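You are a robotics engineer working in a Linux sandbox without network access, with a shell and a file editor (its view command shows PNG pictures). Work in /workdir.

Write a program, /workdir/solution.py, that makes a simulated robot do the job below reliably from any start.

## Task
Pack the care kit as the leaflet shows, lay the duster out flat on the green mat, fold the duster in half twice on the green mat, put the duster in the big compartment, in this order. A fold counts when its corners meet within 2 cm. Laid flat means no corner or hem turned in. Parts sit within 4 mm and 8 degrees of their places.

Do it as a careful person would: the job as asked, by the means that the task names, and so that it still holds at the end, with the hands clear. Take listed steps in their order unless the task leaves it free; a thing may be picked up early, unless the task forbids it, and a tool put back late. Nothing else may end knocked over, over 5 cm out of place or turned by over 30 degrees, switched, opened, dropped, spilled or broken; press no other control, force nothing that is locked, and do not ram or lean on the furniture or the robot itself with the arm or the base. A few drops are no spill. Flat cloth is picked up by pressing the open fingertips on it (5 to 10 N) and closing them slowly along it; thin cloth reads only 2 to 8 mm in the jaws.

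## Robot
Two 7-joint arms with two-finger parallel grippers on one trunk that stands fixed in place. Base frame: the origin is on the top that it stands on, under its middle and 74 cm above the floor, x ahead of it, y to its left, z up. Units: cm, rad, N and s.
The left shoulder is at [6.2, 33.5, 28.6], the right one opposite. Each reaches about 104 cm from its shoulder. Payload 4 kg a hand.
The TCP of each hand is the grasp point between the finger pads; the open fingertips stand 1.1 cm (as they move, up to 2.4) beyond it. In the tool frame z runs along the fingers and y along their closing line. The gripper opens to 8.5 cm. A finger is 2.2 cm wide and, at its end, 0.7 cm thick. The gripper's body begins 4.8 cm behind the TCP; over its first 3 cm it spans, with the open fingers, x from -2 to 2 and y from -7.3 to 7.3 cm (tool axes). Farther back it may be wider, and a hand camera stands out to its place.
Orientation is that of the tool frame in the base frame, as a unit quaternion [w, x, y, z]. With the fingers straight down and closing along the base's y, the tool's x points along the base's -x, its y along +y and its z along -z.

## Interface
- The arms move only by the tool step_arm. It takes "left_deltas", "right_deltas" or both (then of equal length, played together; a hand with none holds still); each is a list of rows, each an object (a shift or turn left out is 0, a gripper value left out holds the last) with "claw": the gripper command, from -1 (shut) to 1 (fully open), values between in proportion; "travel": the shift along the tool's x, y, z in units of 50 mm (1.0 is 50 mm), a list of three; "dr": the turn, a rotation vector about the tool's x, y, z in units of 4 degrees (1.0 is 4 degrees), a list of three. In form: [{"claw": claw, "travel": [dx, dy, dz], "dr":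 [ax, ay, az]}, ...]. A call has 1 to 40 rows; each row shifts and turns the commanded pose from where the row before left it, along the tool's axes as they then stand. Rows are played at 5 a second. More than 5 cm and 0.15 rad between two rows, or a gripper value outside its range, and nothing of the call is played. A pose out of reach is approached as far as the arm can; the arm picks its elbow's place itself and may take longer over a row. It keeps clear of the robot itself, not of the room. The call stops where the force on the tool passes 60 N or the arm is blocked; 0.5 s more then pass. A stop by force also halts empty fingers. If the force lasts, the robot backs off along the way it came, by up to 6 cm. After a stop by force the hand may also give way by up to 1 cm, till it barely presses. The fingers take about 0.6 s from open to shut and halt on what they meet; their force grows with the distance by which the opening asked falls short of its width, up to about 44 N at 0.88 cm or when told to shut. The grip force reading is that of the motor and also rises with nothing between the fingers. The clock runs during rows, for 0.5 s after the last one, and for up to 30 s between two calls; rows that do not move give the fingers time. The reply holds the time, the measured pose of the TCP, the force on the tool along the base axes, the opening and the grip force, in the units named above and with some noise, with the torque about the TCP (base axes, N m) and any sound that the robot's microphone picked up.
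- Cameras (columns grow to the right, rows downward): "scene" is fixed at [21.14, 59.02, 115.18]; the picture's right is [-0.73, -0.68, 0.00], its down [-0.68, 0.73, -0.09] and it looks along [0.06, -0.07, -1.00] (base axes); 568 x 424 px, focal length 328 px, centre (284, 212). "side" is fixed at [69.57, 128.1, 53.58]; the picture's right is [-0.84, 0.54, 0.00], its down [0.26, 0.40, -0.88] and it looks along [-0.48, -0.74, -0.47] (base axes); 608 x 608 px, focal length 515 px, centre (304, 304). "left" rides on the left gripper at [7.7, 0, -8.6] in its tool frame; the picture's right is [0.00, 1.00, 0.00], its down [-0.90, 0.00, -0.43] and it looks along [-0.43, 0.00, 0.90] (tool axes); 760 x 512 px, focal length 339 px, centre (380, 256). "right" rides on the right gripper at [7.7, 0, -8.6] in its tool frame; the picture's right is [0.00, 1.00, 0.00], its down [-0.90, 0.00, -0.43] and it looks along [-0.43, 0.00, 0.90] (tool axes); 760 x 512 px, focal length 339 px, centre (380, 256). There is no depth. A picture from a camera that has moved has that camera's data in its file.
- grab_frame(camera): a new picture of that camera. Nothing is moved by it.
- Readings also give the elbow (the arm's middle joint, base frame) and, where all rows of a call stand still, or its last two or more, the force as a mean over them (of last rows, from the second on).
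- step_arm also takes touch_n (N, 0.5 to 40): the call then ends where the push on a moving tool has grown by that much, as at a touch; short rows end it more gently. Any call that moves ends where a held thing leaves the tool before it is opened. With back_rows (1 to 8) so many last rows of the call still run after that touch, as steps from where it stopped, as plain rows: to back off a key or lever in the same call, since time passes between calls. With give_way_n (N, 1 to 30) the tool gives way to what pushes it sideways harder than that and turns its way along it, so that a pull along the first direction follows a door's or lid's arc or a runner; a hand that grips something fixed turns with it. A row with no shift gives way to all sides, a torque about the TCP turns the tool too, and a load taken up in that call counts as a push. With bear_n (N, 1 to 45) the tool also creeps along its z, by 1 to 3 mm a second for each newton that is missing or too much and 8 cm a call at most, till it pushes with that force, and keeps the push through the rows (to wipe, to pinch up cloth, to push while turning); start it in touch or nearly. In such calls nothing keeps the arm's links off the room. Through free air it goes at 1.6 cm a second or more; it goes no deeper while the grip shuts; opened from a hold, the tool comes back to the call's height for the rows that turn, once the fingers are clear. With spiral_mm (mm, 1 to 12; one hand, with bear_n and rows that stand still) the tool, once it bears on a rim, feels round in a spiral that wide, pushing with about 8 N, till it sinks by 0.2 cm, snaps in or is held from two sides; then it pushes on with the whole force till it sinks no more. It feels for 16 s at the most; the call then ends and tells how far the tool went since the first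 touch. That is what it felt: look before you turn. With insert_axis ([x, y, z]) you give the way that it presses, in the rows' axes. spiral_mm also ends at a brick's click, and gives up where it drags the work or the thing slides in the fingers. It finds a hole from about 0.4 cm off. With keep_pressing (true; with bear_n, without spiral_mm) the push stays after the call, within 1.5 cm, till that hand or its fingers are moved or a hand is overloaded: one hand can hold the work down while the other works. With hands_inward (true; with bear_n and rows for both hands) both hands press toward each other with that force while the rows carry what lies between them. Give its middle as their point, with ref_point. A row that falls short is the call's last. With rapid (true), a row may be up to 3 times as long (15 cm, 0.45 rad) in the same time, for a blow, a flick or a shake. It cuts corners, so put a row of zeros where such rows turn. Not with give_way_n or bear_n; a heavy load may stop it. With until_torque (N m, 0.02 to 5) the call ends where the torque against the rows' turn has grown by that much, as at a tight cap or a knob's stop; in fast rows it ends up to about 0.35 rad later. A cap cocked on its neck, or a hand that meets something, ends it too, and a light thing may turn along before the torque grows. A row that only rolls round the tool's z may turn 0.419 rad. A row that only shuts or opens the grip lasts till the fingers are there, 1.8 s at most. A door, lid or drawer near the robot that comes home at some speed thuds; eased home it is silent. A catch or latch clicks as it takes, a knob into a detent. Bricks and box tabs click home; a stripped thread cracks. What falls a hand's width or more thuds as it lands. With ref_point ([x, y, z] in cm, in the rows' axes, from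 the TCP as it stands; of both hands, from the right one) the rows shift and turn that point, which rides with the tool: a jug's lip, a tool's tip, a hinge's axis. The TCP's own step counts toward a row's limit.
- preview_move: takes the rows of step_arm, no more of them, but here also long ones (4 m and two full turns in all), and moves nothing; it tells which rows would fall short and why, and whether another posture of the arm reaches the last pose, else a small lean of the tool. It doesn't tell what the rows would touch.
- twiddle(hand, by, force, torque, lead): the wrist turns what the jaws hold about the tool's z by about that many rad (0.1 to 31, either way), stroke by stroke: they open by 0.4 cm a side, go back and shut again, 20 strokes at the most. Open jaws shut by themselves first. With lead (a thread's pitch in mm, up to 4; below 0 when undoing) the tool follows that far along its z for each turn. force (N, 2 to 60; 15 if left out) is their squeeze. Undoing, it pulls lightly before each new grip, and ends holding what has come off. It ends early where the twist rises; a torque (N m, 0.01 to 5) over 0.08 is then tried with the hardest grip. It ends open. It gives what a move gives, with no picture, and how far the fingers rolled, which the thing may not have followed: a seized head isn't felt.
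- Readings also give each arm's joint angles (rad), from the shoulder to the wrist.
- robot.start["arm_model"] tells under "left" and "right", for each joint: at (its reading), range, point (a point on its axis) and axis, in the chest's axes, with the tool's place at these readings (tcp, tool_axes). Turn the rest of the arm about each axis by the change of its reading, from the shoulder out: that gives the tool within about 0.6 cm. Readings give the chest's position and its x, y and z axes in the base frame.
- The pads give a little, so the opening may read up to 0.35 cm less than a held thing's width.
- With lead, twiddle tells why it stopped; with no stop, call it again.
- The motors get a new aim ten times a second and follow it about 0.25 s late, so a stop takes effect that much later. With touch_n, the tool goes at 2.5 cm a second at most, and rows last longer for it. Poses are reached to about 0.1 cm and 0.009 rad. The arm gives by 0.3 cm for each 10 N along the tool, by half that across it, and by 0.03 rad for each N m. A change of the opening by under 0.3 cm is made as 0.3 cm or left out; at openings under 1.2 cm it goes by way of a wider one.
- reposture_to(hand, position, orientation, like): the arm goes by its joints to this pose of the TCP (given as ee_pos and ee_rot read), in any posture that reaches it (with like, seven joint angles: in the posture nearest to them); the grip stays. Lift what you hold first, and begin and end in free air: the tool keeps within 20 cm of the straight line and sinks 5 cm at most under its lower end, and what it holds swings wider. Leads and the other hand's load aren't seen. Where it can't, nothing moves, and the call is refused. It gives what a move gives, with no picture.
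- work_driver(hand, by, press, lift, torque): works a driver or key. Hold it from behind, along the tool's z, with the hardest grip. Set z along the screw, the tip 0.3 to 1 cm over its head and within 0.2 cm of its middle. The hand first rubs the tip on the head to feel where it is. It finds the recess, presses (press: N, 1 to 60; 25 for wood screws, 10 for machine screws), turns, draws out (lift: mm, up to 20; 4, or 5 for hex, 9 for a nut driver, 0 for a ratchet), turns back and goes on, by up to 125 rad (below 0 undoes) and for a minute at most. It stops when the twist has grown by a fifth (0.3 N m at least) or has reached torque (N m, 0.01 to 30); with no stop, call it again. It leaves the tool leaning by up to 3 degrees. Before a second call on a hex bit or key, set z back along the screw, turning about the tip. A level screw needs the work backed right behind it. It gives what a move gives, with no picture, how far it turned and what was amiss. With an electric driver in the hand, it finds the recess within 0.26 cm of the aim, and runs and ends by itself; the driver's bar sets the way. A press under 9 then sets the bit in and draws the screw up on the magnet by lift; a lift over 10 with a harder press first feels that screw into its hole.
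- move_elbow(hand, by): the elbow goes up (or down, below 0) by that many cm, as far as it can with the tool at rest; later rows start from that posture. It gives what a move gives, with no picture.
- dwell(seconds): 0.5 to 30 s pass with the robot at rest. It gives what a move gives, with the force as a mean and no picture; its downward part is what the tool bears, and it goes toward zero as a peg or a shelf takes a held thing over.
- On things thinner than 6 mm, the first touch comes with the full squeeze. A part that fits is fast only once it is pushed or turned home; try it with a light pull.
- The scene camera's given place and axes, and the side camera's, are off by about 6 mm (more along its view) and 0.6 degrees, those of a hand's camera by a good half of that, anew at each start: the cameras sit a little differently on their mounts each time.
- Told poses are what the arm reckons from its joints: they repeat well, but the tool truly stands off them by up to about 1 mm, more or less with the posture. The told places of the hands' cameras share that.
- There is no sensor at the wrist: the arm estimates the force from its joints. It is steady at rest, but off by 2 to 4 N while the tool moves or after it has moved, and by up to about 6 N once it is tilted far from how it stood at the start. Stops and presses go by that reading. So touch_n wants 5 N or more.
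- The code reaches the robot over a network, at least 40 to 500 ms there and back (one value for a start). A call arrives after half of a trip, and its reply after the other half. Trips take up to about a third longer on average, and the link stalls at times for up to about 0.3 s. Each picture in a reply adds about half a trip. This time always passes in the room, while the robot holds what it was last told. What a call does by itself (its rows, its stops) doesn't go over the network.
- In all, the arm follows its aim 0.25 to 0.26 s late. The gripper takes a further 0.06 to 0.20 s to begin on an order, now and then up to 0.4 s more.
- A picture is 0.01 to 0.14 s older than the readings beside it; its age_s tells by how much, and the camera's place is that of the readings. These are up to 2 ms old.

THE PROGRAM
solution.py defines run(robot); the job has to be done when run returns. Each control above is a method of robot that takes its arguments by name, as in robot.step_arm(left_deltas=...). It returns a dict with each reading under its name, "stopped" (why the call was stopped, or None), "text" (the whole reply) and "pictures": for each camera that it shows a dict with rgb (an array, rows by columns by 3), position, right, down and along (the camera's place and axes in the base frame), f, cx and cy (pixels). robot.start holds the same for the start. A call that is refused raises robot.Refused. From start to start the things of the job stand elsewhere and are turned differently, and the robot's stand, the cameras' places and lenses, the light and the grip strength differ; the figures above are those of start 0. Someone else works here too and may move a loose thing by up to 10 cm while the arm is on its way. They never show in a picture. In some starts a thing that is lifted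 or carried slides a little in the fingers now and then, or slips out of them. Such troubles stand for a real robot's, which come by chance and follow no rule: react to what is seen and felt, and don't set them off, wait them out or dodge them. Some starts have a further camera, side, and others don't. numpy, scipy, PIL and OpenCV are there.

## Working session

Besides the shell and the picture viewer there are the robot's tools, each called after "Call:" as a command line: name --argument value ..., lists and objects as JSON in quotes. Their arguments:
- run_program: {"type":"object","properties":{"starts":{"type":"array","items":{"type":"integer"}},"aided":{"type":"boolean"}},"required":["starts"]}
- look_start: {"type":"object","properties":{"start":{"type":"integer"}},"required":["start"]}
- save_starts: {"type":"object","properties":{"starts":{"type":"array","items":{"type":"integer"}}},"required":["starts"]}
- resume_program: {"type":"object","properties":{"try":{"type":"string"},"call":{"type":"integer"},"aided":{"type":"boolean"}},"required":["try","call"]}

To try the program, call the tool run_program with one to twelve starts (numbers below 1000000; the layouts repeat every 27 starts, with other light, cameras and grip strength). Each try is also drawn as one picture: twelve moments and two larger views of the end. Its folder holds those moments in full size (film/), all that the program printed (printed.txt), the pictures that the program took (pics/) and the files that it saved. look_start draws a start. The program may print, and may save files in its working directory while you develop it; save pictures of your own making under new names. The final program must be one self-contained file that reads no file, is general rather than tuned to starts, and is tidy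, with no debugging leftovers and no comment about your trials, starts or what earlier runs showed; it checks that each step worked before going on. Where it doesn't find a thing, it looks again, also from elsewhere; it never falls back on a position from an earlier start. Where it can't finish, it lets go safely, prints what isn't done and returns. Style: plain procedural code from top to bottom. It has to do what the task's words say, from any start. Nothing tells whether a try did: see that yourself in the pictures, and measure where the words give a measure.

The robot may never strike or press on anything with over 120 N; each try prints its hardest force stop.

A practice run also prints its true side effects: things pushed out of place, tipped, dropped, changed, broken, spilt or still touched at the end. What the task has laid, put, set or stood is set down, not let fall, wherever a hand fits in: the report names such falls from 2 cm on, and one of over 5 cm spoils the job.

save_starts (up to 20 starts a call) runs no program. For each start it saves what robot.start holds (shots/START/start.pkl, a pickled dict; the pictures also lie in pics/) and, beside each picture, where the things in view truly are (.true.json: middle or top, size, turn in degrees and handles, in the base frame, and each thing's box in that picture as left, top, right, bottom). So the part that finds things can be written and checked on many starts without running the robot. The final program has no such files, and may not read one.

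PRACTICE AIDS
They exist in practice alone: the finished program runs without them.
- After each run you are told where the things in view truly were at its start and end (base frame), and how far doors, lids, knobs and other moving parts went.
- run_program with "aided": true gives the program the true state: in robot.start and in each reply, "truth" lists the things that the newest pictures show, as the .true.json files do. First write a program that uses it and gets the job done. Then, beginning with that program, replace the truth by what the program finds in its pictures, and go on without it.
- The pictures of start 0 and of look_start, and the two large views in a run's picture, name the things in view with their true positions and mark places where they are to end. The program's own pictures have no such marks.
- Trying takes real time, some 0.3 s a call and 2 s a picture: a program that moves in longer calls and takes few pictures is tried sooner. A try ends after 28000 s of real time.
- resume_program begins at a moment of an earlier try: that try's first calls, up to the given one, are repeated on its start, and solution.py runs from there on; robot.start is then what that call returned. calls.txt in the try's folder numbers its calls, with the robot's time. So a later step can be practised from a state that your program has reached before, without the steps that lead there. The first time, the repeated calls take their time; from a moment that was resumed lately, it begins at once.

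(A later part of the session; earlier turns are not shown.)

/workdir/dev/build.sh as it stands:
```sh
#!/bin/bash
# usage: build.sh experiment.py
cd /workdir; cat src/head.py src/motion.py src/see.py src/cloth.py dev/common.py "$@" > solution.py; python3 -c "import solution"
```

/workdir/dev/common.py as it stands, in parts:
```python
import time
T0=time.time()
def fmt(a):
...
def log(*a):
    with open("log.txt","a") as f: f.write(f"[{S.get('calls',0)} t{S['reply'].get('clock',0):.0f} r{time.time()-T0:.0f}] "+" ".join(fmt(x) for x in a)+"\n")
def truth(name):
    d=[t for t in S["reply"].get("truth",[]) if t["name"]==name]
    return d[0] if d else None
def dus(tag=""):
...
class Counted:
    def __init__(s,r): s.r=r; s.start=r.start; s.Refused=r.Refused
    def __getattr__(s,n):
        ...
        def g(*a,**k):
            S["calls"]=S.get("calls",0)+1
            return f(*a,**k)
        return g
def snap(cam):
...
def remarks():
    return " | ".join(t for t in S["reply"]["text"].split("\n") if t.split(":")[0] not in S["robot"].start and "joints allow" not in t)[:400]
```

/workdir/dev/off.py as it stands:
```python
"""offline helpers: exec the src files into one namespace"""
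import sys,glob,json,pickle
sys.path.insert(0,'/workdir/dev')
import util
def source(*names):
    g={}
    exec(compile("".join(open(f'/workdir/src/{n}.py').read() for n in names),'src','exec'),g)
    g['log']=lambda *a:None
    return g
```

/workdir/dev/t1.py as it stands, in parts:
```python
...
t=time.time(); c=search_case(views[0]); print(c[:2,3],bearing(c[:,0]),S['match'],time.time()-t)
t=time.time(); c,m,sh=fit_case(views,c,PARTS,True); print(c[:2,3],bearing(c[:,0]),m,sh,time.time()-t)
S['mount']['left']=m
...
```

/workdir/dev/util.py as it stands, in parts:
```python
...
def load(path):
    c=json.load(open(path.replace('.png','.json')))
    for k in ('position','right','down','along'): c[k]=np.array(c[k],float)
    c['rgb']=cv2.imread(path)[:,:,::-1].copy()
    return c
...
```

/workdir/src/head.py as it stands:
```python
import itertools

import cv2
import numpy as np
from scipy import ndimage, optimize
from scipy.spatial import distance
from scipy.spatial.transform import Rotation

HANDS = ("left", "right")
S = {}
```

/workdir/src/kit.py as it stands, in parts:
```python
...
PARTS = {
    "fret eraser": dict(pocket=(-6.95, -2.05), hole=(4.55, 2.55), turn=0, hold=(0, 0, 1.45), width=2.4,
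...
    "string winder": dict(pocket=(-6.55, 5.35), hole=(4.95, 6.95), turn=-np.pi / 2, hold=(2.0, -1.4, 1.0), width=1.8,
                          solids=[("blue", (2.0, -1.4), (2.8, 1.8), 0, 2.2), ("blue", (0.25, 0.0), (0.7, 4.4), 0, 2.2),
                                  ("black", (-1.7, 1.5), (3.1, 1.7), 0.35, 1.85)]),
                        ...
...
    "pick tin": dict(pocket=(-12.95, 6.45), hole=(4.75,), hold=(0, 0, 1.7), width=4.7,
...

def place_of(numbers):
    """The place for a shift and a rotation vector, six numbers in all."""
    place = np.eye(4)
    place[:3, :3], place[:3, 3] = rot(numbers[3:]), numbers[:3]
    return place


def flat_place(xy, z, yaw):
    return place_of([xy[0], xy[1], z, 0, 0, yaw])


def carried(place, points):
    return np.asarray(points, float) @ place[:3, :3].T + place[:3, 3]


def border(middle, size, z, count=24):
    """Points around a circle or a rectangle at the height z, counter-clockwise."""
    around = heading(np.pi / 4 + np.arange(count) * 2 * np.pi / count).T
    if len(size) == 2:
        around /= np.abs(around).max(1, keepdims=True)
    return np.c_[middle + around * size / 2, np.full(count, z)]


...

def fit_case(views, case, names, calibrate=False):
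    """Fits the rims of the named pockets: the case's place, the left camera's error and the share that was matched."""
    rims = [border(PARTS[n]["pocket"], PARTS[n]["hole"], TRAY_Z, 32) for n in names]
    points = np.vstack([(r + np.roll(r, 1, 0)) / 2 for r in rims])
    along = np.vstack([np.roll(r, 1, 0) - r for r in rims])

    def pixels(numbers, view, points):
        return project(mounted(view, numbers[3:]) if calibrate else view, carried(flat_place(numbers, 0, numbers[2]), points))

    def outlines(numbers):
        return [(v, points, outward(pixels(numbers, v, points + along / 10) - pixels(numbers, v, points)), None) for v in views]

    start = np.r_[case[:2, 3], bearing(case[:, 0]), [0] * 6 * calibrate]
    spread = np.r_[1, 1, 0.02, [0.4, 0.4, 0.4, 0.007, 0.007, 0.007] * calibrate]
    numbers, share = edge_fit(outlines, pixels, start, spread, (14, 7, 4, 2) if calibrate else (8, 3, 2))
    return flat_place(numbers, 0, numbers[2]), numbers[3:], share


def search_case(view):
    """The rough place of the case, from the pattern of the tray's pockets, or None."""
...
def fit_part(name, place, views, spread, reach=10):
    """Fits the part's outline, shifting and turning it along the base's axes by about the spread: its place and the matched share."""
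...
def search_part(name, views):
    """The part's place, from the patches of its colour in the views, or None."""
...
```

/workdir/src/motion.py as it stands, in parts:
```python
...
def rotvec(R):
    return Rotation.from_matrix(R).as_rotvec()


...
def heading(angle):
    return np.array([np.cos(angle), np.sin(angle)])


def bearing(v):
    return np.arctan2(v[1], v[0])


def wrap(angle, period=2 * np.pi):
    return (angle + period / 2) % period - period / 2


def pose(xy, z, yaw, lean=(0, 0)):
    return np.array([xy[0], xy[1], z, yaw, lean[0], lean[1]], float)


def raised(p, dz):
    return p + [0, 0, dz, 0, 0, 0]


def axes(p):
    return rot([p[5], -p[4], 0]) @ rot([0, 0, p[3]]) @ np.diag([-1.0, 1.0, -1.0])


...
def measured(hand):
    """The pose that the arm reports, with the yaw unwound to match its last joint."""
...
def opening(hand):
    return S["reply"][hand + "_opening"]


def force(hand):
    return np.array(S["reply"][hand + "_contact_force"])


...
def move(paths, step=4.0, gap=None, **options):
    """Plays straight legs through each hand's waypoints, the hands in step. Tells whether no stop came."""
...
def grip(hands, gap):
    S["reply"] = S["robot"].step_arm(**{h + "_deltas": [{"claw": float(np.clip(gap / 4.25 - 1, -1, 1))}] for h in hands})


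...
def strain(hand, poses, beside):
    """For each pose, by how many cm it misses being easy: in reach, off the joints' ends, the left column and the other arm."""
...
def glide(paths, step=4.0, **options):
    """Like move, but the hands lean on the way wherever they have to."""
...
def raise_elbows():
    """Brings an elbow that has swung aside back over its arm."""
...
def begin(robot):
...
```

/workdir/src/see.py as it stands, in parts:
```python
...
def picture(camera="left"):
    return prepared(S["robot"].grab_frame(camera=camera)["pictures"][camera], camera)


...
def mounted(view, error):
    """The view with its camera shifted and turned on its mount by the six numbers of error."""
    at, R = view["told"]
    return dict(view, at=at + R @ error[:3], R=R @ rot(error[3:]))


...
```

```bash
cd /workdir && cat > src/pack.py <<'E'
# ---------------------------------------------------------------- packing
CLEAR_Z = 10.5


def fingertips(gap):
    """How far the fingertips stand beyond the TCP at this opening."""
    return np.sqrt(5.7 ** 2 - (gap / 2 - 0.6) ** 2) - 3.3


def tool_place(p):
    place = np.eye(4)
    place[:3, :3], place[:3, 3] = axes(p), p[:3]
    return place


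def view_from(xy, z, yaw):
    """Takes the open left hand there, over everything on the table, and looks."""
    now = S["aim"]["left"]
    glide({"left": [pose(now[:2], max(now[2], CLEAR_Z + 3), now[3], now[4:]), pose(xy, z, yaw)]}, step=4.9, gap=8.5)
    return picture()


def find_case():
    """Finds the case and, from its pockets seen from three sides, the error of the left camera's mount."""
    for shift, yaw in (((10, 31), 0), ((28, 38), -np.pi / 2), ((5, 52), -np.pi / 2), ((30, 15), -np.pi)):
        views = [view_from(S["shoulder"]["left"][:2] + shift, 28, yaw)]
        case = search_case(views[0])
        if case is not None:
            middle = case[:2, 3]
            views += [view_from(middle + (-8, 15), 25, -np.pi / 2), view_from(middle + (6, 10), 21, -np.pi)]
            case, error, share = fit_case(views, case, calibrate=True)
            log("CASE", case[:2, 3], bearing(case[:, 0]) * 57.3, error[:3], error[3:] * 57.3, share, S["match"])  # DEV
            if share > 0.5:
                S["mount"]["left"], S["case"] = error, case
                return [mounted(view, error) for view in views]
    raise Unfinished("the case was not found")


def note_parts(views, names):
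    for name in names:
        place = search_part(name, views)
        if place is not None:
            S["parts"][name] = place
        log("found", name, S["share"], off_truth(name, place))  # DEV


def look_for(name):
    """Looks around the case until the part is seen."""
    S["parts"].pop(name, None)
    for shift, yaw in (((-8, 15), -np.pi / 2), ((10, 10), -np.pi), ((-24, 14), -np.pi / 2), ((0, -5), -np.pi / 2), ((-8, 20), 0)):
        note_parts([view_from(S["case"][:2, 3] + shift, 25, yaw)], [n for n in PARTS if n not in S["packed"]])
        if name in S["parts"]:
            return
    raise Unfinished(f"the {name} was not found")


def pocket_place(name, case=None):
    return (S["case"] if case is None else case) @ flat_place(PARTS[name]["pocket"], FLOOR_Z, PARTS[name].get("turn", 0))


def obstacles(but):
    """Points on the case's rim and on the other parts."""
    points = [carried(S["case"], border((0, 0), CASE_SIZE, RIM_Z, 160))]
    for name, place in S["parts"].items():
        if name != but:
            points += [carried(place, border(middle, size, z)) for _, middle, size, *heights in PARTS[name]["solids"] for z in heights]
    return np.vstack(points)


def room_for(p, gap, points):
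    """The least distance between the points and the gripper that comes down to this pose."""
    x, y, z = np.abs(carried(np.linalg.inv(tool_place(p)), points) - [0, 0, 50]).T
    height = z - 50 + fingertips(gap)
    across = x - np.interp(height, [3, 4, 9, 10], [1.1, 2, 2, 4.3])
    along = y - np.interp(height, [0, 3, 5.5, 8], [gap / 2 + 0.8, gap / 2 + 1.5, gap / 2 + 3.6, gap / 8 + 6.2])
    return np.max([across, along, -height], axis=0).min()


def grasp_poses(name, place):
    """The best pose for taking the part and the pose in which the hand then holds it in its pocket."""
    part, pocket, points = PARTS[name], pocket_place(name), obstacles(name)
    gap, own = part["width"] + 1.2, bearing(place[:, 0])
    yaws = own + np.arange(-3, 2) * np.pi if "turn" in part else np.arange(-5.5, 1.2, 0.1)
    best = (np.inf, None, None)
    for yaw, lean in itertools.product(yaws, (0, 0.08, -0.08, 0.16, -0.16, 0.3, -0.3)):
        turns = bearing(pocket[:, 0]) - own + np.arange(-4, 5) * 2 * np.pi / part["ways"] if "turn" in part else [bearing(pocket[:, 0]) - np.pi / 2 - yaw]
        ends = [tips_at(carried(at, part["hold"]), angle, lean, part["width"]) for at, angle in [(place, yaw)] + [(pocket, yaw + t) for t in turns]]
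        hard = strain("left", np.array(ends + [raised(ends[0], 9)]), S["aim"]["right"])
        k = 1 + np.argmin(hard[1:-1] + 0.1 * np.abs(turns))
        behind = max(0, pocket[0, 3] - place[0, 3] - 3) / 10 * (1 + np.cos(yaw - 0.6))
        cost = hard[0] + hard[k] + 0.3 * hard[-1] + 5 * abs(lean) + 0.1 * abs(ends[k][3] - yaw) + behind
        if cost < best[0]:
            cost += 5 * max(0, 1.0 - room_for(ends[0], gap, points))
        if cost < best[0]:
            best = cost, ends[0], ends[k]
    log("grasp", name, best, room_for(best[1], gap, points))  # DEV
    return best[1:]


def tips_at(point, yaw, lean, gap):
    """The pose with the middle of the fingertips at the point, leaned so that both tips are equally high."""
    p = pose(point, point[2], yaw, lean * heading(yaw))
    p[:3] -= fingertips(gap) * axes(p)[:, 2]
    return p


def take(name):
    """Grips the part. Returns its place in the tool's frame and the hand's pose for the pocket, or None."""
    part = PARTS[name]
    gap, rise = part["width"] + 1.2, CLEAR_Z - part["hold"][2]
    grasp, _ = grasp_poses(name, S["parts"][name])
    now = S["aim"]["left"]
    glide({"left": [pose(now[:2], max(now[2], CLEAR_Z + 2.5), now[3], now[4:]), raised(grasp, rise)]}, step=4.9, gap=gap)
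    place, share = fit_part(name, S["parts"][name], [picture()], [0.5, 0.5, 0, 0, 0, 0.1 * ("turn" in part)])
    log("close look", name, share, off_truth(name, place))  # DEV
    if share < 0.4:
        return None
    S["parts"][name] = place
    grasp, seat = grasp_poses(name, place)
    if not (move({"left": [raised(grasp, rise)]}) and move({"left": [grasp]}, touch_n=9)):
        return None
    grip(["left"], part["width"] - 0.8)
    log("gripped", name, opening("left"), S["reply"]["left_gripper_force"], force("left"))  # DEV
    if abs(opening("left") - part["width"] + 0.1) > 0.4:
        return None
    inside = np.linalg.inv(tool_place(measured("left"))) @ place
    inside[1, 3] -= carried(inside, part["hold"])[1]
    return inside, seat


def carry_height(name, start, end):
    """How high the part's foot has to travel between the two spots."""
    points = obstacles(name)
    way = np.linspace(start[:2], end[:2], 30)
    near = distance.cdist(points[:, :2], way).min(1)
    return max(RIM_Z, np.max(points[:, 2] - np.interp(near, [5, 9, 10, 11], [0, 4, 4, 10]))) + 1.0


def insert(name, inside, seat):
    """Takes the held part to its pocket and lowers it in. Tells whether it went in."""
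    part, now = PARTS[name], S["aim"]["left"]
    height = carry_height(name, now, seat)
    hover = raised(seat, TRAY_Z + 1.0 - FLOOR_Z)
    if not glide({"left": [raised(now, height - S["parts"][name][2, 3]), raised(seat, height - FLOOR_Z)]}, step=3):
        return False
    move({"left": [hover]}, touch_n=9)
    view, tool = picture(), tool_place(measured("left"))
    case, _, share = fit_case([view], S["case"])
    held, match = fit_part(name, tool @ inside, [view], [0.1, 0.1, 0.1, 0.02, 0.02, 0.02 * ("turn" in part)])
    log("hover", name, share, match, "case", (case - S["case"])[:2, 3], "held", (held - tool @ inside)[:3, 3], rotvec(held[:3, :3] @ (tool @ inside)[:3, :3].T) * 57.3, off_truth(name, held))  # DEV
    seat = S["aim"]["left"].copy()
    seat[:3] += pocket_place(name, case)[:3, 3] - (tool @ inside)[:3, 3]
    seat = raised(seat, part.get("drop", 0))
    move({"left": [raised(seat, TRAY_Z + 0.5 - FLOOR_Z - part.get("drop", 0))]})
    move({"left": [raised(seat, -0.05)]}, step=0.3, touch_n=6)
    log("down", name, measured("left")[:3] - seat[:3], force("left"), remarks())  # DEV
    if measured("left")[2] > seat[2] + 0.35:
        S["reply"] = S["robot"].step_arm(left_deltas=[{}] * 3, bear_n=8, spiral_mm=4, insert_axis=(-axes(seat)[2]).tolist())
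        S["aim"]["left"] = measured("left")
        log("spiral", name, measured("left")[:3] - seat[:3], force("left"), remarks())  # DEV
    return measured("left")[2] < seat[2] + 0.35


def release(name):
    grip(["left"], PARTS[name]["width"] + 0.8)
    now = S["aim"]["left"]
    move({"left": [raised(now, CLEAR_Z + 2.5 - now[2])]})


def sits(name):
    view = picture()
    case, _, share = fit_case([view], S["case"])
    pocket = pocket_place(name, case)
    place, match = fit_part(name, pocket, [view], [0.1, 0.1, 0.3, 0.02, 0.02, 0.03 * ("turn" in PARTS[name])])
    log("sits", name, share, match, (place - pocket)[:3, 3], off_truth(name, pocket))  # DEV
    S["parts"][name] = place
    return match > 0.35 and np.linalg.norm((place - pocket)[:3, 3]) < 0.35


def pack_kit():
    S.update(parts={}, packed=[])
    note_parts(find_case(), PARTS)
    for name in PARTS:
        for attempt in range(3):
            if attempt or name not in S["parts"]:
                look_for(name)
            raise_elbows()
            hold = take(name)
            if hold:
                insert(name, *hold)
            release(name)
            if hold and sits(name):
                S["packed"].append(name)
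                break
        else:
            raise Unfinished(f"the {name} is not in its pocket")


E
python3 - <<'E'
s=open('/workdir/src/kit.py').read()
s=s.replace("def fit_case(views, case, names, calibrate=False):","def fit_case(views, case, calibrate=False):").replace("rims of the named pockets","pockets' rims").replace('border(PARTS[n]["pocket"], PARTS[n]["hole"], TRAY_Z, 32) for n in names','border(part["pocket"], part["hole"], TRAY_Z, 32) for part in PARTS.values()')
s=s.replace("turn=0, hold","turn=0, ways=2, hold").replace("turn=-np.pi / 2, hold=(2.0, -1.4, 1.0), width=1.8","turn=-np.pi / 2, ways=1, hold=(2.0, -1.43, 1.0), width=1.8, drop=0.4").replace("hold=(0, 0, 1.7), width=4.7","hold=(0, 0, 1.7), width=4.7, drop=0.45")
open('/workdir/src/kit.py','w').write(s)
h=open('/workdir/src/head.py').read().rstrip()+'''


class Unfinished(Exception):
    """A step that could not be done."""


'''
open('/workdir/src/head.py','w').write(h)
c=open('/workdir/dev/common.py').read()
c=c.replace('''            return f(*a,**k)
''','''            r=f(*a,**k)
            for t in r.get("truth",[]): TR[t["name"]]=t
            return r
''').replace('''    d=[t for t in S["reply"].get("truth",[]) if t["name"]==name]
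    return d[0] if d else None''','''    return TR.get(name)''').replace("T0=time.time()","T0=time.time(); TR={}").replace("s.Refused=r.Refused","s.Refused=r.Refused; TR.update({t['name']:t for t in r.start.get('truth',[])})")
c+='''def off_truth(name,place):
    t=truth(name)
    if t is None or place is None: return None
    top=max(s[4] for s in PARTS[name]["solids"])
    return carried(place,[0,0,top/2])-t["centre"], wrap(np.degrees(bearing(place[:,0]))-t["yaw"],90) if "turn" in PARTS[name] else "", t.get("tilt")
'''
open('/workdir/dev/common.py','w').write(c)
E
sed -i 's/fit_case(views,c,PARTS,True)/fit_case(views,c,True)/' dev/t1.py
sed -i 's#src/see.py src/cloth.py#src/see.py src/kit.py src/pack.py src/cloth.py#' dev/build.sh
cat > dev/t3.py <<'E'
import sys,time; sys.path.insert(0,'dev')
from off import *
G=source('head','motion','see','kit','pack'); globals().update(G)
np.set_printoptions(precision=2,suppress=True)
class R: pass
out=[]
G['log']=lambda *a: out.append(a)
for k in range(27):
    R.start=pickle.load(open(f'shots/{k}/start.pkl','rb')); begin(R)
    T={}
    for f in glob.glob(f'shots/{k}/pics/*.true.json'):
        for t in json.load(open(f))['things']: T[t['name']]=t
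    S['case']=flat_place(np.array(T['big compartment']['top'][:2])-[6.5,0],0,0)
    S['parts']={n:flat_place(T[n]['centre'],0,np.radians(T[n]['yaw']+{'fret eraser':90,'string winder':180}.get(n,0))) for n in PARTS if n in T}
    line=''; t=time.time()
    for n in list(S['parts']):
        g,s=grasp_poses(n,S['parts'][n]); S['parts'][n]=pocket_place(n)
        line+=f" |{out[-1][2][0]:4.1f} {out[-1][3]:4.1f} {np.degrees(g[3]):4.0f}>{np.degrees(s[3]):4.0f} {np.hypot(*g[4:]):.1f}"
    print(f'{k:2d}',line,round(time.time()-t,1))
E
python3 dev/t3.py
```

```text
 0  | 0.1  2.0 -100>-180 0.0 | 0.2  2.8    2> -90 0.0 | 0.0  2.3  -92> -90 0.0 | 0.1  2.1 -138> -90 0.0 | 0.1  2.1 -138> -90 0.0 | 0.1  3.3 -115> -90 0.0 | 0.0  1.6  -92> -90 0.0 0.8
 1  | 0.1  3.5 -133>-180 0.0 | 0.2  2.1    7> -90 0.0 | 0.0  2.0  -92> -90 0.0 | 0.0  3.3  -92> -90 0.0 | 0.1  3.6 -138> -90 0.0 | 0.0 12.8  -92> -90 0.0 | 0.0 13.1  -92> -90 0.0 0.8
 2  | 0.0  2.0 -194>-180 0.0 | 0.3  1.0   -8> -90 0.0 | 0.0  2.0  -92> -90 0.0 | 0.1  1.1 -120> -90 0.0 | 0.1  6.6 -138> -90 0.0 | 0.0  4.2  -92> -90 0.0 | 0.0  2.5  -92> -90 0.0 0.8
 3  | 0.0  3.7   20>   0 0.0 | 0.1  4.6 -122> -90 0.0 | 0.0  1.3  -74> -90 0.0 | 0.1  1.0  -46> -90 0.0 | 0.1  1.6 -132> -90 0.0 | 0.0  5.7  -92> -90 0.0 | 0.0  4.0  -92> -90 0.0 0.8
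 4  | 2.7  0.5 -180>-180 0.0 | 0.3  3.1 -278> -90 0.0 | 0.1  1.9 -132> -90 0.0 | 0.0  1.1 -109> -90 0.0 | 0.0  3.6  -92> -90 0.0 | 0.3  4.1  -92> -90 0.0 | 0.0 10.7  -92> -90 0.0 0.8
 5  | 1.0  5.5 -206>-180 0.0 | 0.2  1.1 -200> -90 0.0 | 0.0  2.1  -92> -90 0.0 | 0.0  4.7  -92> -90 0.0 | 0.1  2.9 -120> -90 0.0 | 0.0 10.9  -92> -90 0.0 | 0.5 11.8 -115> -90 0.1 0.8
 6  | 1.3  1.1  -80>   0 0.2 | 0.2  1.4 -202> -90 0.0 | 0.1  2.4  -92> -90 0.0 | 0.1  1.1  -57> -90 0.0 | 0.0  4.7  -92> -90 0.0 | 0.1  3.3 -120> -90 0.0 | 0.0  2.0  -92> -90 0.0 0.8
 7  | 0.1  1.0 -131>-180 0.0 | 0.0  5.6 -114> -90 0.0 | 0.1  1.2 -143> -90 0.0 | 0.0  3.3  -92> -90 0.0 | 0.1  3.5 -132> -90 0.0 | 0.1  1.3 -120> -90 0.0 | 0.0 11.3  -92> -90 0.0 0.8
 8  | 0.5  0.9 -178>-180 0.0 | 0.2  4.2    7> -90 0.0 | 0.0  1.8  -92> -90 0.0 | 0.1  3.4 -138> -90 0.0 | 0.0  3.6  -92> -90 0.0 | 0.0 10.6  -92> -90 0.0 | 0.0  3.1  -92> -90 0.0 0.8
 9  | 0.4  1.0 -107>-180 0.0 | 0.1  5.4 -158> -90 0.0 | 0.1  3.3 -120> -90 0.0 | 0.0  2.6  -92> -90 0.0 | 0.1  9.4 -143> -90 0.0 | 0.0  3.1  -92> -90 0.0 | 0.0 12.0  -92> -90 0.0 0.8
10  | 2.8  0.5  -98>-180 0.0 | 0.2  1.7 -192> -90 0.0 | 0.0  1.7  -92> -90 0.0 | 0.1  1.0 -120> -90 0.0 | 0.5 12.3 -109> -90 0.1 | 0.0  6.2  -92> -90 0.0 | 0.0  2.8  -92> -90 0.0 0.8
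11  | 0.1  2.7 -128>-180 0.0 | 8.6 -0.4 -171> -90 0.3 | 0.0  3.2  -92> -90 0.0 | 0.0  3.8  -92> -90 0.0 | 0.0  4.5  -92> -90 0.0 | 0.1 12.1 -138> -90 0.0 | 0.4 12.7  -92> -90 0.1 0.8
12  | 0.1  3.4 -105>-180 0.0 | 0.1  2.8  -25> -90 0.0 | 0.0  1.7  -92> -90 0.0 | 0.0  3.3  -92> -90 0.0 | 0.1  6.4 -143> -90 0.0 | 0.0  6.0  -92> -90 0.0 | 0.0  2.2  -92> -90 0.0 0.8
13  | 0.0  3.3 -162>-180 0.0 | 0.5  3.6 -273> -90 0.0 | 0.0  1.4  -92> -90 0.0 | 0.1  6.8 -138> -90 0.0 | 0.0  4.0  -92> -90 0.0 | 0.0  3.1  -92> -90 0.0 | 0.0  3.0  -92> -90 0.0 0.8
14  | 0.9  3.3  -83>   0 0.0 | 2.2  2.2 -281> -90 0.3 | 0.0  2.7  -92> -90 0.0 | 0.0  1.3  -92> -90 0.0 | 0.0  7.9  -92> -90 0.0 | 0.0  2.8  -92> -90 0.0 | 0.4 12.7 -109> -90 0.1 0.8
15  | 0.0  2.2 -180>-180 0.0 | 0.7  1.2 -276> -90 0.1 | 0.4  1.1  -63> -90 0.0 | 0.0  1.4  -69> -90 0.0 | 0.0  9.4  -92> -90 0.0 | 0.0  1.6  -92> -90 0.0 | 0.3 11.7  -92> -90 0.0 0.8
16  | 0.1  1.5 -146>-180 0.0 | 1.8  0.8  -62> -90 0.2 | 0.0  7.9  -92> -90 0.0 | 0.1  1.1 -149> -90 0.0 | 0.0  5.8  -92> -90 0.0 | 0.0  4.0  -92> -90 0.0 | 0.1  5.8 -138> -90 0.0 0.8
17  | 6.9 -0.1  -64>   0 0.3 | 0.0  4.1  -77> -90 0.0 | 0.0  4.8  -92> -90 0.0 | 0.1  3.9 -120> -90 0.0 | 0.1 11.7 -143> -90 0.0 | 0.0  5.7  -92> -90 0.0 | 0.0  4.5  -92> -90 0.0 0.8
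18  | 2.7  0.8 -215>-180 0.3 | 1.3  0.9 -100> -90 0.2 | 0.1  1.1 -149> -90 0.0 | 0.1  6.1 -138> -90 0.0 | 0.0  3.7  -92> -90 0.0 | 0.0  8.6  -92> -90 0.0 | 0.0 11.3  -92> -90 0.0 0.7
19  | 0.1  3.0  -67>   0 0.0 | 0.0  2.6  -75> -90 0.0 | 0.0  1.2 -115> -90 0.0 | 0.0  4.2  -92> -90 0.0 | 0.0  2.6  -92> -90 0.0 | 0.1  9.4 -138> -90 0.0 | 0.8 14.8  -97> -90 0.2 1.2
20  | 0.5  5.4  -83>   0 0.0 | 0.1  6.0  -12> -90 0.0 | 0.0  2.1  -92> -90 0.0 | 0.0  3.5  -92> -90 0.0 | 0.0  1.7  -92> -90 0.0 | 0.0  3.1  -92> -90 0.0 | 0.0  9.0  -92> -90 0.0 0.8
21  | 0.2  1.6 -197>-180 0.0 | 0.3  2.4 -251> -90 0.0 | 0.1  1.4  -57> -90 0.0 | 0.0  1.4  -63> -90 0.0 | 0.1  4.4  -92> -90 0.0 | 0.1  4.8 -132> -90 0.0 | 0.0  3.7  -92> -90 0.0 0.8
22  | 0.2  3.0 -112>-180 0.0 | 0.3  6.1 -239> -90 0.0 | 0.4  1.7  -92> -90 0.1 | 0.1  8.1 -132> -90 0.0 | 0.1  1.2 -132> -90 0.0 | 0.0  1.8  -92> -90 0.0 | 0.1  9.7  -92> -90 0.0 0.8
23  | 0.1  1.7 -236>-180 0.0 | 0.0  2.1  -84> -90 0.0 | 0.0  2.6  -92> -90 0.0 | 0.0  1.6  -92> -90 0.0 | 0.0 11.4  -92> -90 0.0 | 0.0  5.4  -92> -90 0.0 | 0.8 14.9  -92> -90 0.2 0.8
24  | 0.1  5.5 -166>-180 0.0 | 0.0  3.6  -92> -90 0.0 | 0.0  3.7  -92> -90 0.0 | 0.0  3.0  -92> -90 0.0 | 0.0  3.9  -92> -90 0.0 | 0.0  6.3  -92> -90 0.0 | 0.0  9.1  -92> -90 0.0 0.8
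25  | 0.7  1.0 -127>-180 0.1 | 0.1  1.4 -125> -90 0.0 | 0.1  1.3 -132> -90 0.0 | 0.0  4.3  -92> -90 0.0 | 0.4 12.4  -92> -90 0.1 | 0.0  5.8  -92> -90 0.0 | 0.0  3.5  -92> -90 0.0 0.8
26  | 2.5  0.8 -161>-180 0.3 | 0.4  1.0   16> -90 0.0 | 0.1  1.0 -126> -90 0.0 | 0.0  4.9  -92> -90 0.0 | 0.0  4.6  -92> -90 0.0 | 0.0  5.2  -92> -90 0.0 | 0.1 12.5  -92> -90 0.0 0.8
```

```bash
cd /workdir && python3 - <<'E'
s=open('src/kit.py').read()
a=s.index('CASE_SIZE, RIM_Z'); b=s.index('def place_of')
s=s[:a]+'''# A hold is the point between the fingertips, the hand's yaw on the part, the part's width there and the least height of the tips
# in the case. A part that is not round fits its pocket in so many ways, with this turn.
CASE_SIZE, RIM_Z, TRAY_Z, FLOOR_Z = np.array([33.0, 20.0]), 2.6, 1.8, 0.6
COMPARTMENT = np.array([6.5, 0.0])
PARTS = {
    "fret eraser": dict(pocket=(-6.95, -2.05), hole=(4.55, 2.55), turn=0, ways=2,
                        holds=[((0, 0, 1.4), 0, 2.4, 2.0), ((0, 0, 1.65), np.pi / 2, 4.4, 2.7)],
                        solids=[("green", (0, 0), (4.32, 2.32), 0.06, 2.74)]),
    "string winder": dict(pocket=(-6.55, 5.35), hole=(4.95, 6.95), turn=-np.pi / 2, ways=1,
                          holds=[((1.65, -1.4, 1.0), np.pi / 2, 3.5, 2.0), ((2.0, -1.43, 1.0), 0, 1.8, 2.0)],
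                          solids=[("blue", (2.0, -1.43), (2.76, 1.78), 0.06, 2.14), ("blue", (0.25, 0.0), (0.62, 4.36), 0.06, 2.14),
                                  ("black", (-1.75, 1.55), (3.0, 1.6), 0.3, 1.9)]),
    "steel slide": dict(pocket=(-6.95, -7.05), hole=(2.55,), holds=[((0, 0, 3.0), 0, 2.4, 2.7)],
                        solids=[("black", (0, 0), (1.82,), 5.5, 5.5), (None, (0, 0), (2.4,), 0, 5.5)]),
    "pick tin": dict(pocket=(-12.95, 6.45), hole=(4.75,), holds=[((0, 0, 1.7), 0, 4.65, 2.7)],
                     solids=[("red", (0, 0), (4.6,), 2.15, 2.97)]),
    "cleaner bottle": dict(pocket=(-12.95, -7.15), hole=(3.35,), holds=[((0, 0, 3.7), 0, 3.2, 2.7)],
                           solids=[("blue", (0, 0), (1.86,), 7.05, 8.45), ("blue", (0, 0), (3.2,), 1.6, 5.4), (None, (0, 0), (3.1,), 5.6, 6.2)]),
    "lemon oil bottle": dict(pocket=(-12.95, -2.75), hole=(2.75,), holds=[((0, 0, 2.9), 0, 2.6, 2.7)],
                             solids=[("lemon", (0, 0), (2.56,), 0.08, 5.2), ("black", (0, 0), (1.8,), 6.0, 7.45)]),
    "string wax stick": dict(pocket=(-12.95, 1.35), hole=(2.15,), holds=[((0, 0, 3.5), 0, 2.0, 2.7)],
                             solids=[("purple", (0, 0), (1.93,), 0.08, 6.34)]),
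}


'''+s[b:]
open('src/kit.py','w').write(s)
s=open('src/pack.py').read()
a=s.index('def grasp_poses'); b=s.index('def tips_at')
s=s[:a]+'''def plan_grasp(name, place):
    """The best hold on the part, the pose for taking it and the pose in which the hand then has it in its pocket."""
    part, pocket, points = PARTS[name], pocket_place(name), obstacles(name)
    own, best = bearing(place[:, 0]), (np.inf,)
    for rank, hold in enumerate(part["holds"]):
        point, angle, width, _ = hold
        yaws = own + angle + np.arange(-3, 2) * np.pi if "turn" in part else np.arange(-5.5, 1.2, 0.1)
        for lean, yaw in itertools.product((0, 0.08, -0.08, 0.16, -0.16, 0.3, -0.3), yaws):
            if 8 * abs(lean) > best[0]:
                break
            turns = bearing(pocket[:, 0]) + (np.arange(-4, 5) * 2 * np.pi / part["ways"] - own if "turn" in part else np.array([-np.pi / 2 - yaw]))
            ends = [tips_at(carried(at, point), yaw + turn, lean, width) for at, turn in [(place, 0)] + [(pocket, t) for t in turns]]
            hard = strain("left", np.array(ends + [raised(ends[0], 9)]), S["aim"]["right"])
            k = np.argmin(hard[1:-1] + 0.1 * np.abs(turns))
            toward_leaflet = max(0, pocket[0, 3] - place[0, 3] - 3) / 10 * (1 + np.cos(yaw - 0.6))
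            cost = (hard[0] + hard[k + 1] + 0.3 * hard[-1] + 8 * abs(lean) + 0.1 * abs(turns[k]) + toward_leaflet + 0.5 * rank
                    + 5 * max(0, 1.0 - room_for(ends[0], width + 1.2, points)))
            if cost < best[0]:
                best = cost, hold, ends[0], ends[k + 1]
    log("grasp", name, best, room_for(best[2], best[1][2] + 1.2, points))  # DEV
    return best[1:]


'''+s[b:]
a=s.index('def take('); b=s.index('def carry_height')
s=s[:a]+'''def take(name):
    """Grips the part. Returns the hold, the part's place in the tool's frame and the hand's pose for the pocket, or None."""
    hold, grasp, _ = plan_grasp(name, S["parts"][name])
    now = S["aim"]["left"]
    glide({"left": [pose(now[:2], max(now[2], CLEAR_Z + 2.5), now[3], now[4:]), raised(grasp, CLEAR_Z - hold[0][2])]}, step=4.9, gap=8.5)
    place, share = fit_part(name, S["parts"][name], [picture()], [0.5, 0.5, 0, 0, 0, 0.1 * ("turn" in PARTS[name])])
    log("close look", name, share, off_truth(name, place))  # DEV
    if share < 0.4:
        return None
    S["parts"][name] = place
    hold, grasp, seat = plan_grasp(name, place)
    point, _, width, _ = hold
    if not (move({"left": [raised(grasp, CLEAR_Z - point[2])]}, gap=width + 1.2) and move({"left": [grasp]}, touch_n=9)):
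        return None
    grip(["left"], width - 0.8)
    log("gripped", name, opening("left"), S["reply"]["left_gripper_force"], force("left"))  # DEV
    if abs(opening("left") - width + 0.1) > 0.4:
        return None
    inside = np.linalg.inv(tool_place(measured("left"))) @ place
    inside[1, 3] -= carried(inside, point)[1]
    return hold, inside, seat


'''+s[b:]
s=s.replace('def insert(name, inside, seat):','def insert(name, hold, inside, seat):')
s=s.replace('''    seat = raised(seat, part.get("drop", 0))
    move({"left": [raised(seat, TRAY_Z + 0.5 - FLOOR_Z - part.get("drop", 0))]})
''','''    move({"left": [raised(seat, TRAY_Z + 0.5 - FLOOR_Z)]})
    seat = raised(seat, max(0, hold[3] - hold[0][2] - FLOOR_Z))
''')
s=s.replace('''def release(name):
    grip(["left"], PARTS[name]["width"] + 0.8)''','''def release():
    grip(["left"], opening("left") + 0.9)''').replace("release(name)","release()")
s=s.replace('''move({"left": [raised(now, CLEAR_Z + 2.5 - now[2])]})''','''move({"left": [raised(now, CLEAR_Z + 2.5 - now[2])]})
    grip(["left"], 8.5)''')
open('src/pack.py','w').write(s)
t=open('dev/t3.py').read().replace("g,s=grasp_poses","ho,g,s=plan_grasp").replace("print(f'{k:2d}',line,","if max(float(x.split()[0]) for x in line.split('|')[1:])>0.9: print(f'{k:2d}',line[:56],").replace("{np.hypot(*g[4:]):.1f}","{np.hypot(*g[4:]):.1f} {ho[2]}")
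open('dev/t3.py','w').write(t)
E
python3 dev/t3.py
cat > dev/e7.py <<'E'
def run(robot):
    begin(Counted(robot))
    raise_elbows()
    try:
        pack_kit()
    except Unfinished as e:
        print("Not done:", e)
    log("END")
E
dev/build.sh dev/e7.py
```

```text
10  | 3.0  0.4  -98>-180 0.0 2.4 | 0.2  1.7 -102>   0 0.0 3 0.2
15  | 0.0  2.1 -180>-180 0.0 2.4 | 1.5  1.2 -276> -90 0.1 1 0.2
16  | 0.1  1.5 -146>-180 0.0 2.4 | 2.7  0.6  -62> -90 0.0 1 0.2
18  | 3.5  0.3  -35>   0 0.0 2.4 | 0.0  2.4 -190>-180 0.0 3 0.2
19  | 0.1  3.0 -247>-180 0.0 2.4 | 0.0  1.3 -165>-180 0.0 3 0.3
23  | 0.1  1.7 -236>-180 0.0 2.4 | 0.5  2.1  -84> -90 0.0 1 0.3
25  | 1.1  2.5 -217> -90 0.0 4.4 | 0.5  0.9 -215>-180 0.0 3 0.2
26  | 3.6  0.8   19>   0 0.3 2.4 | 0.2  1.6  -74>-180 0.0 3 0.2
```

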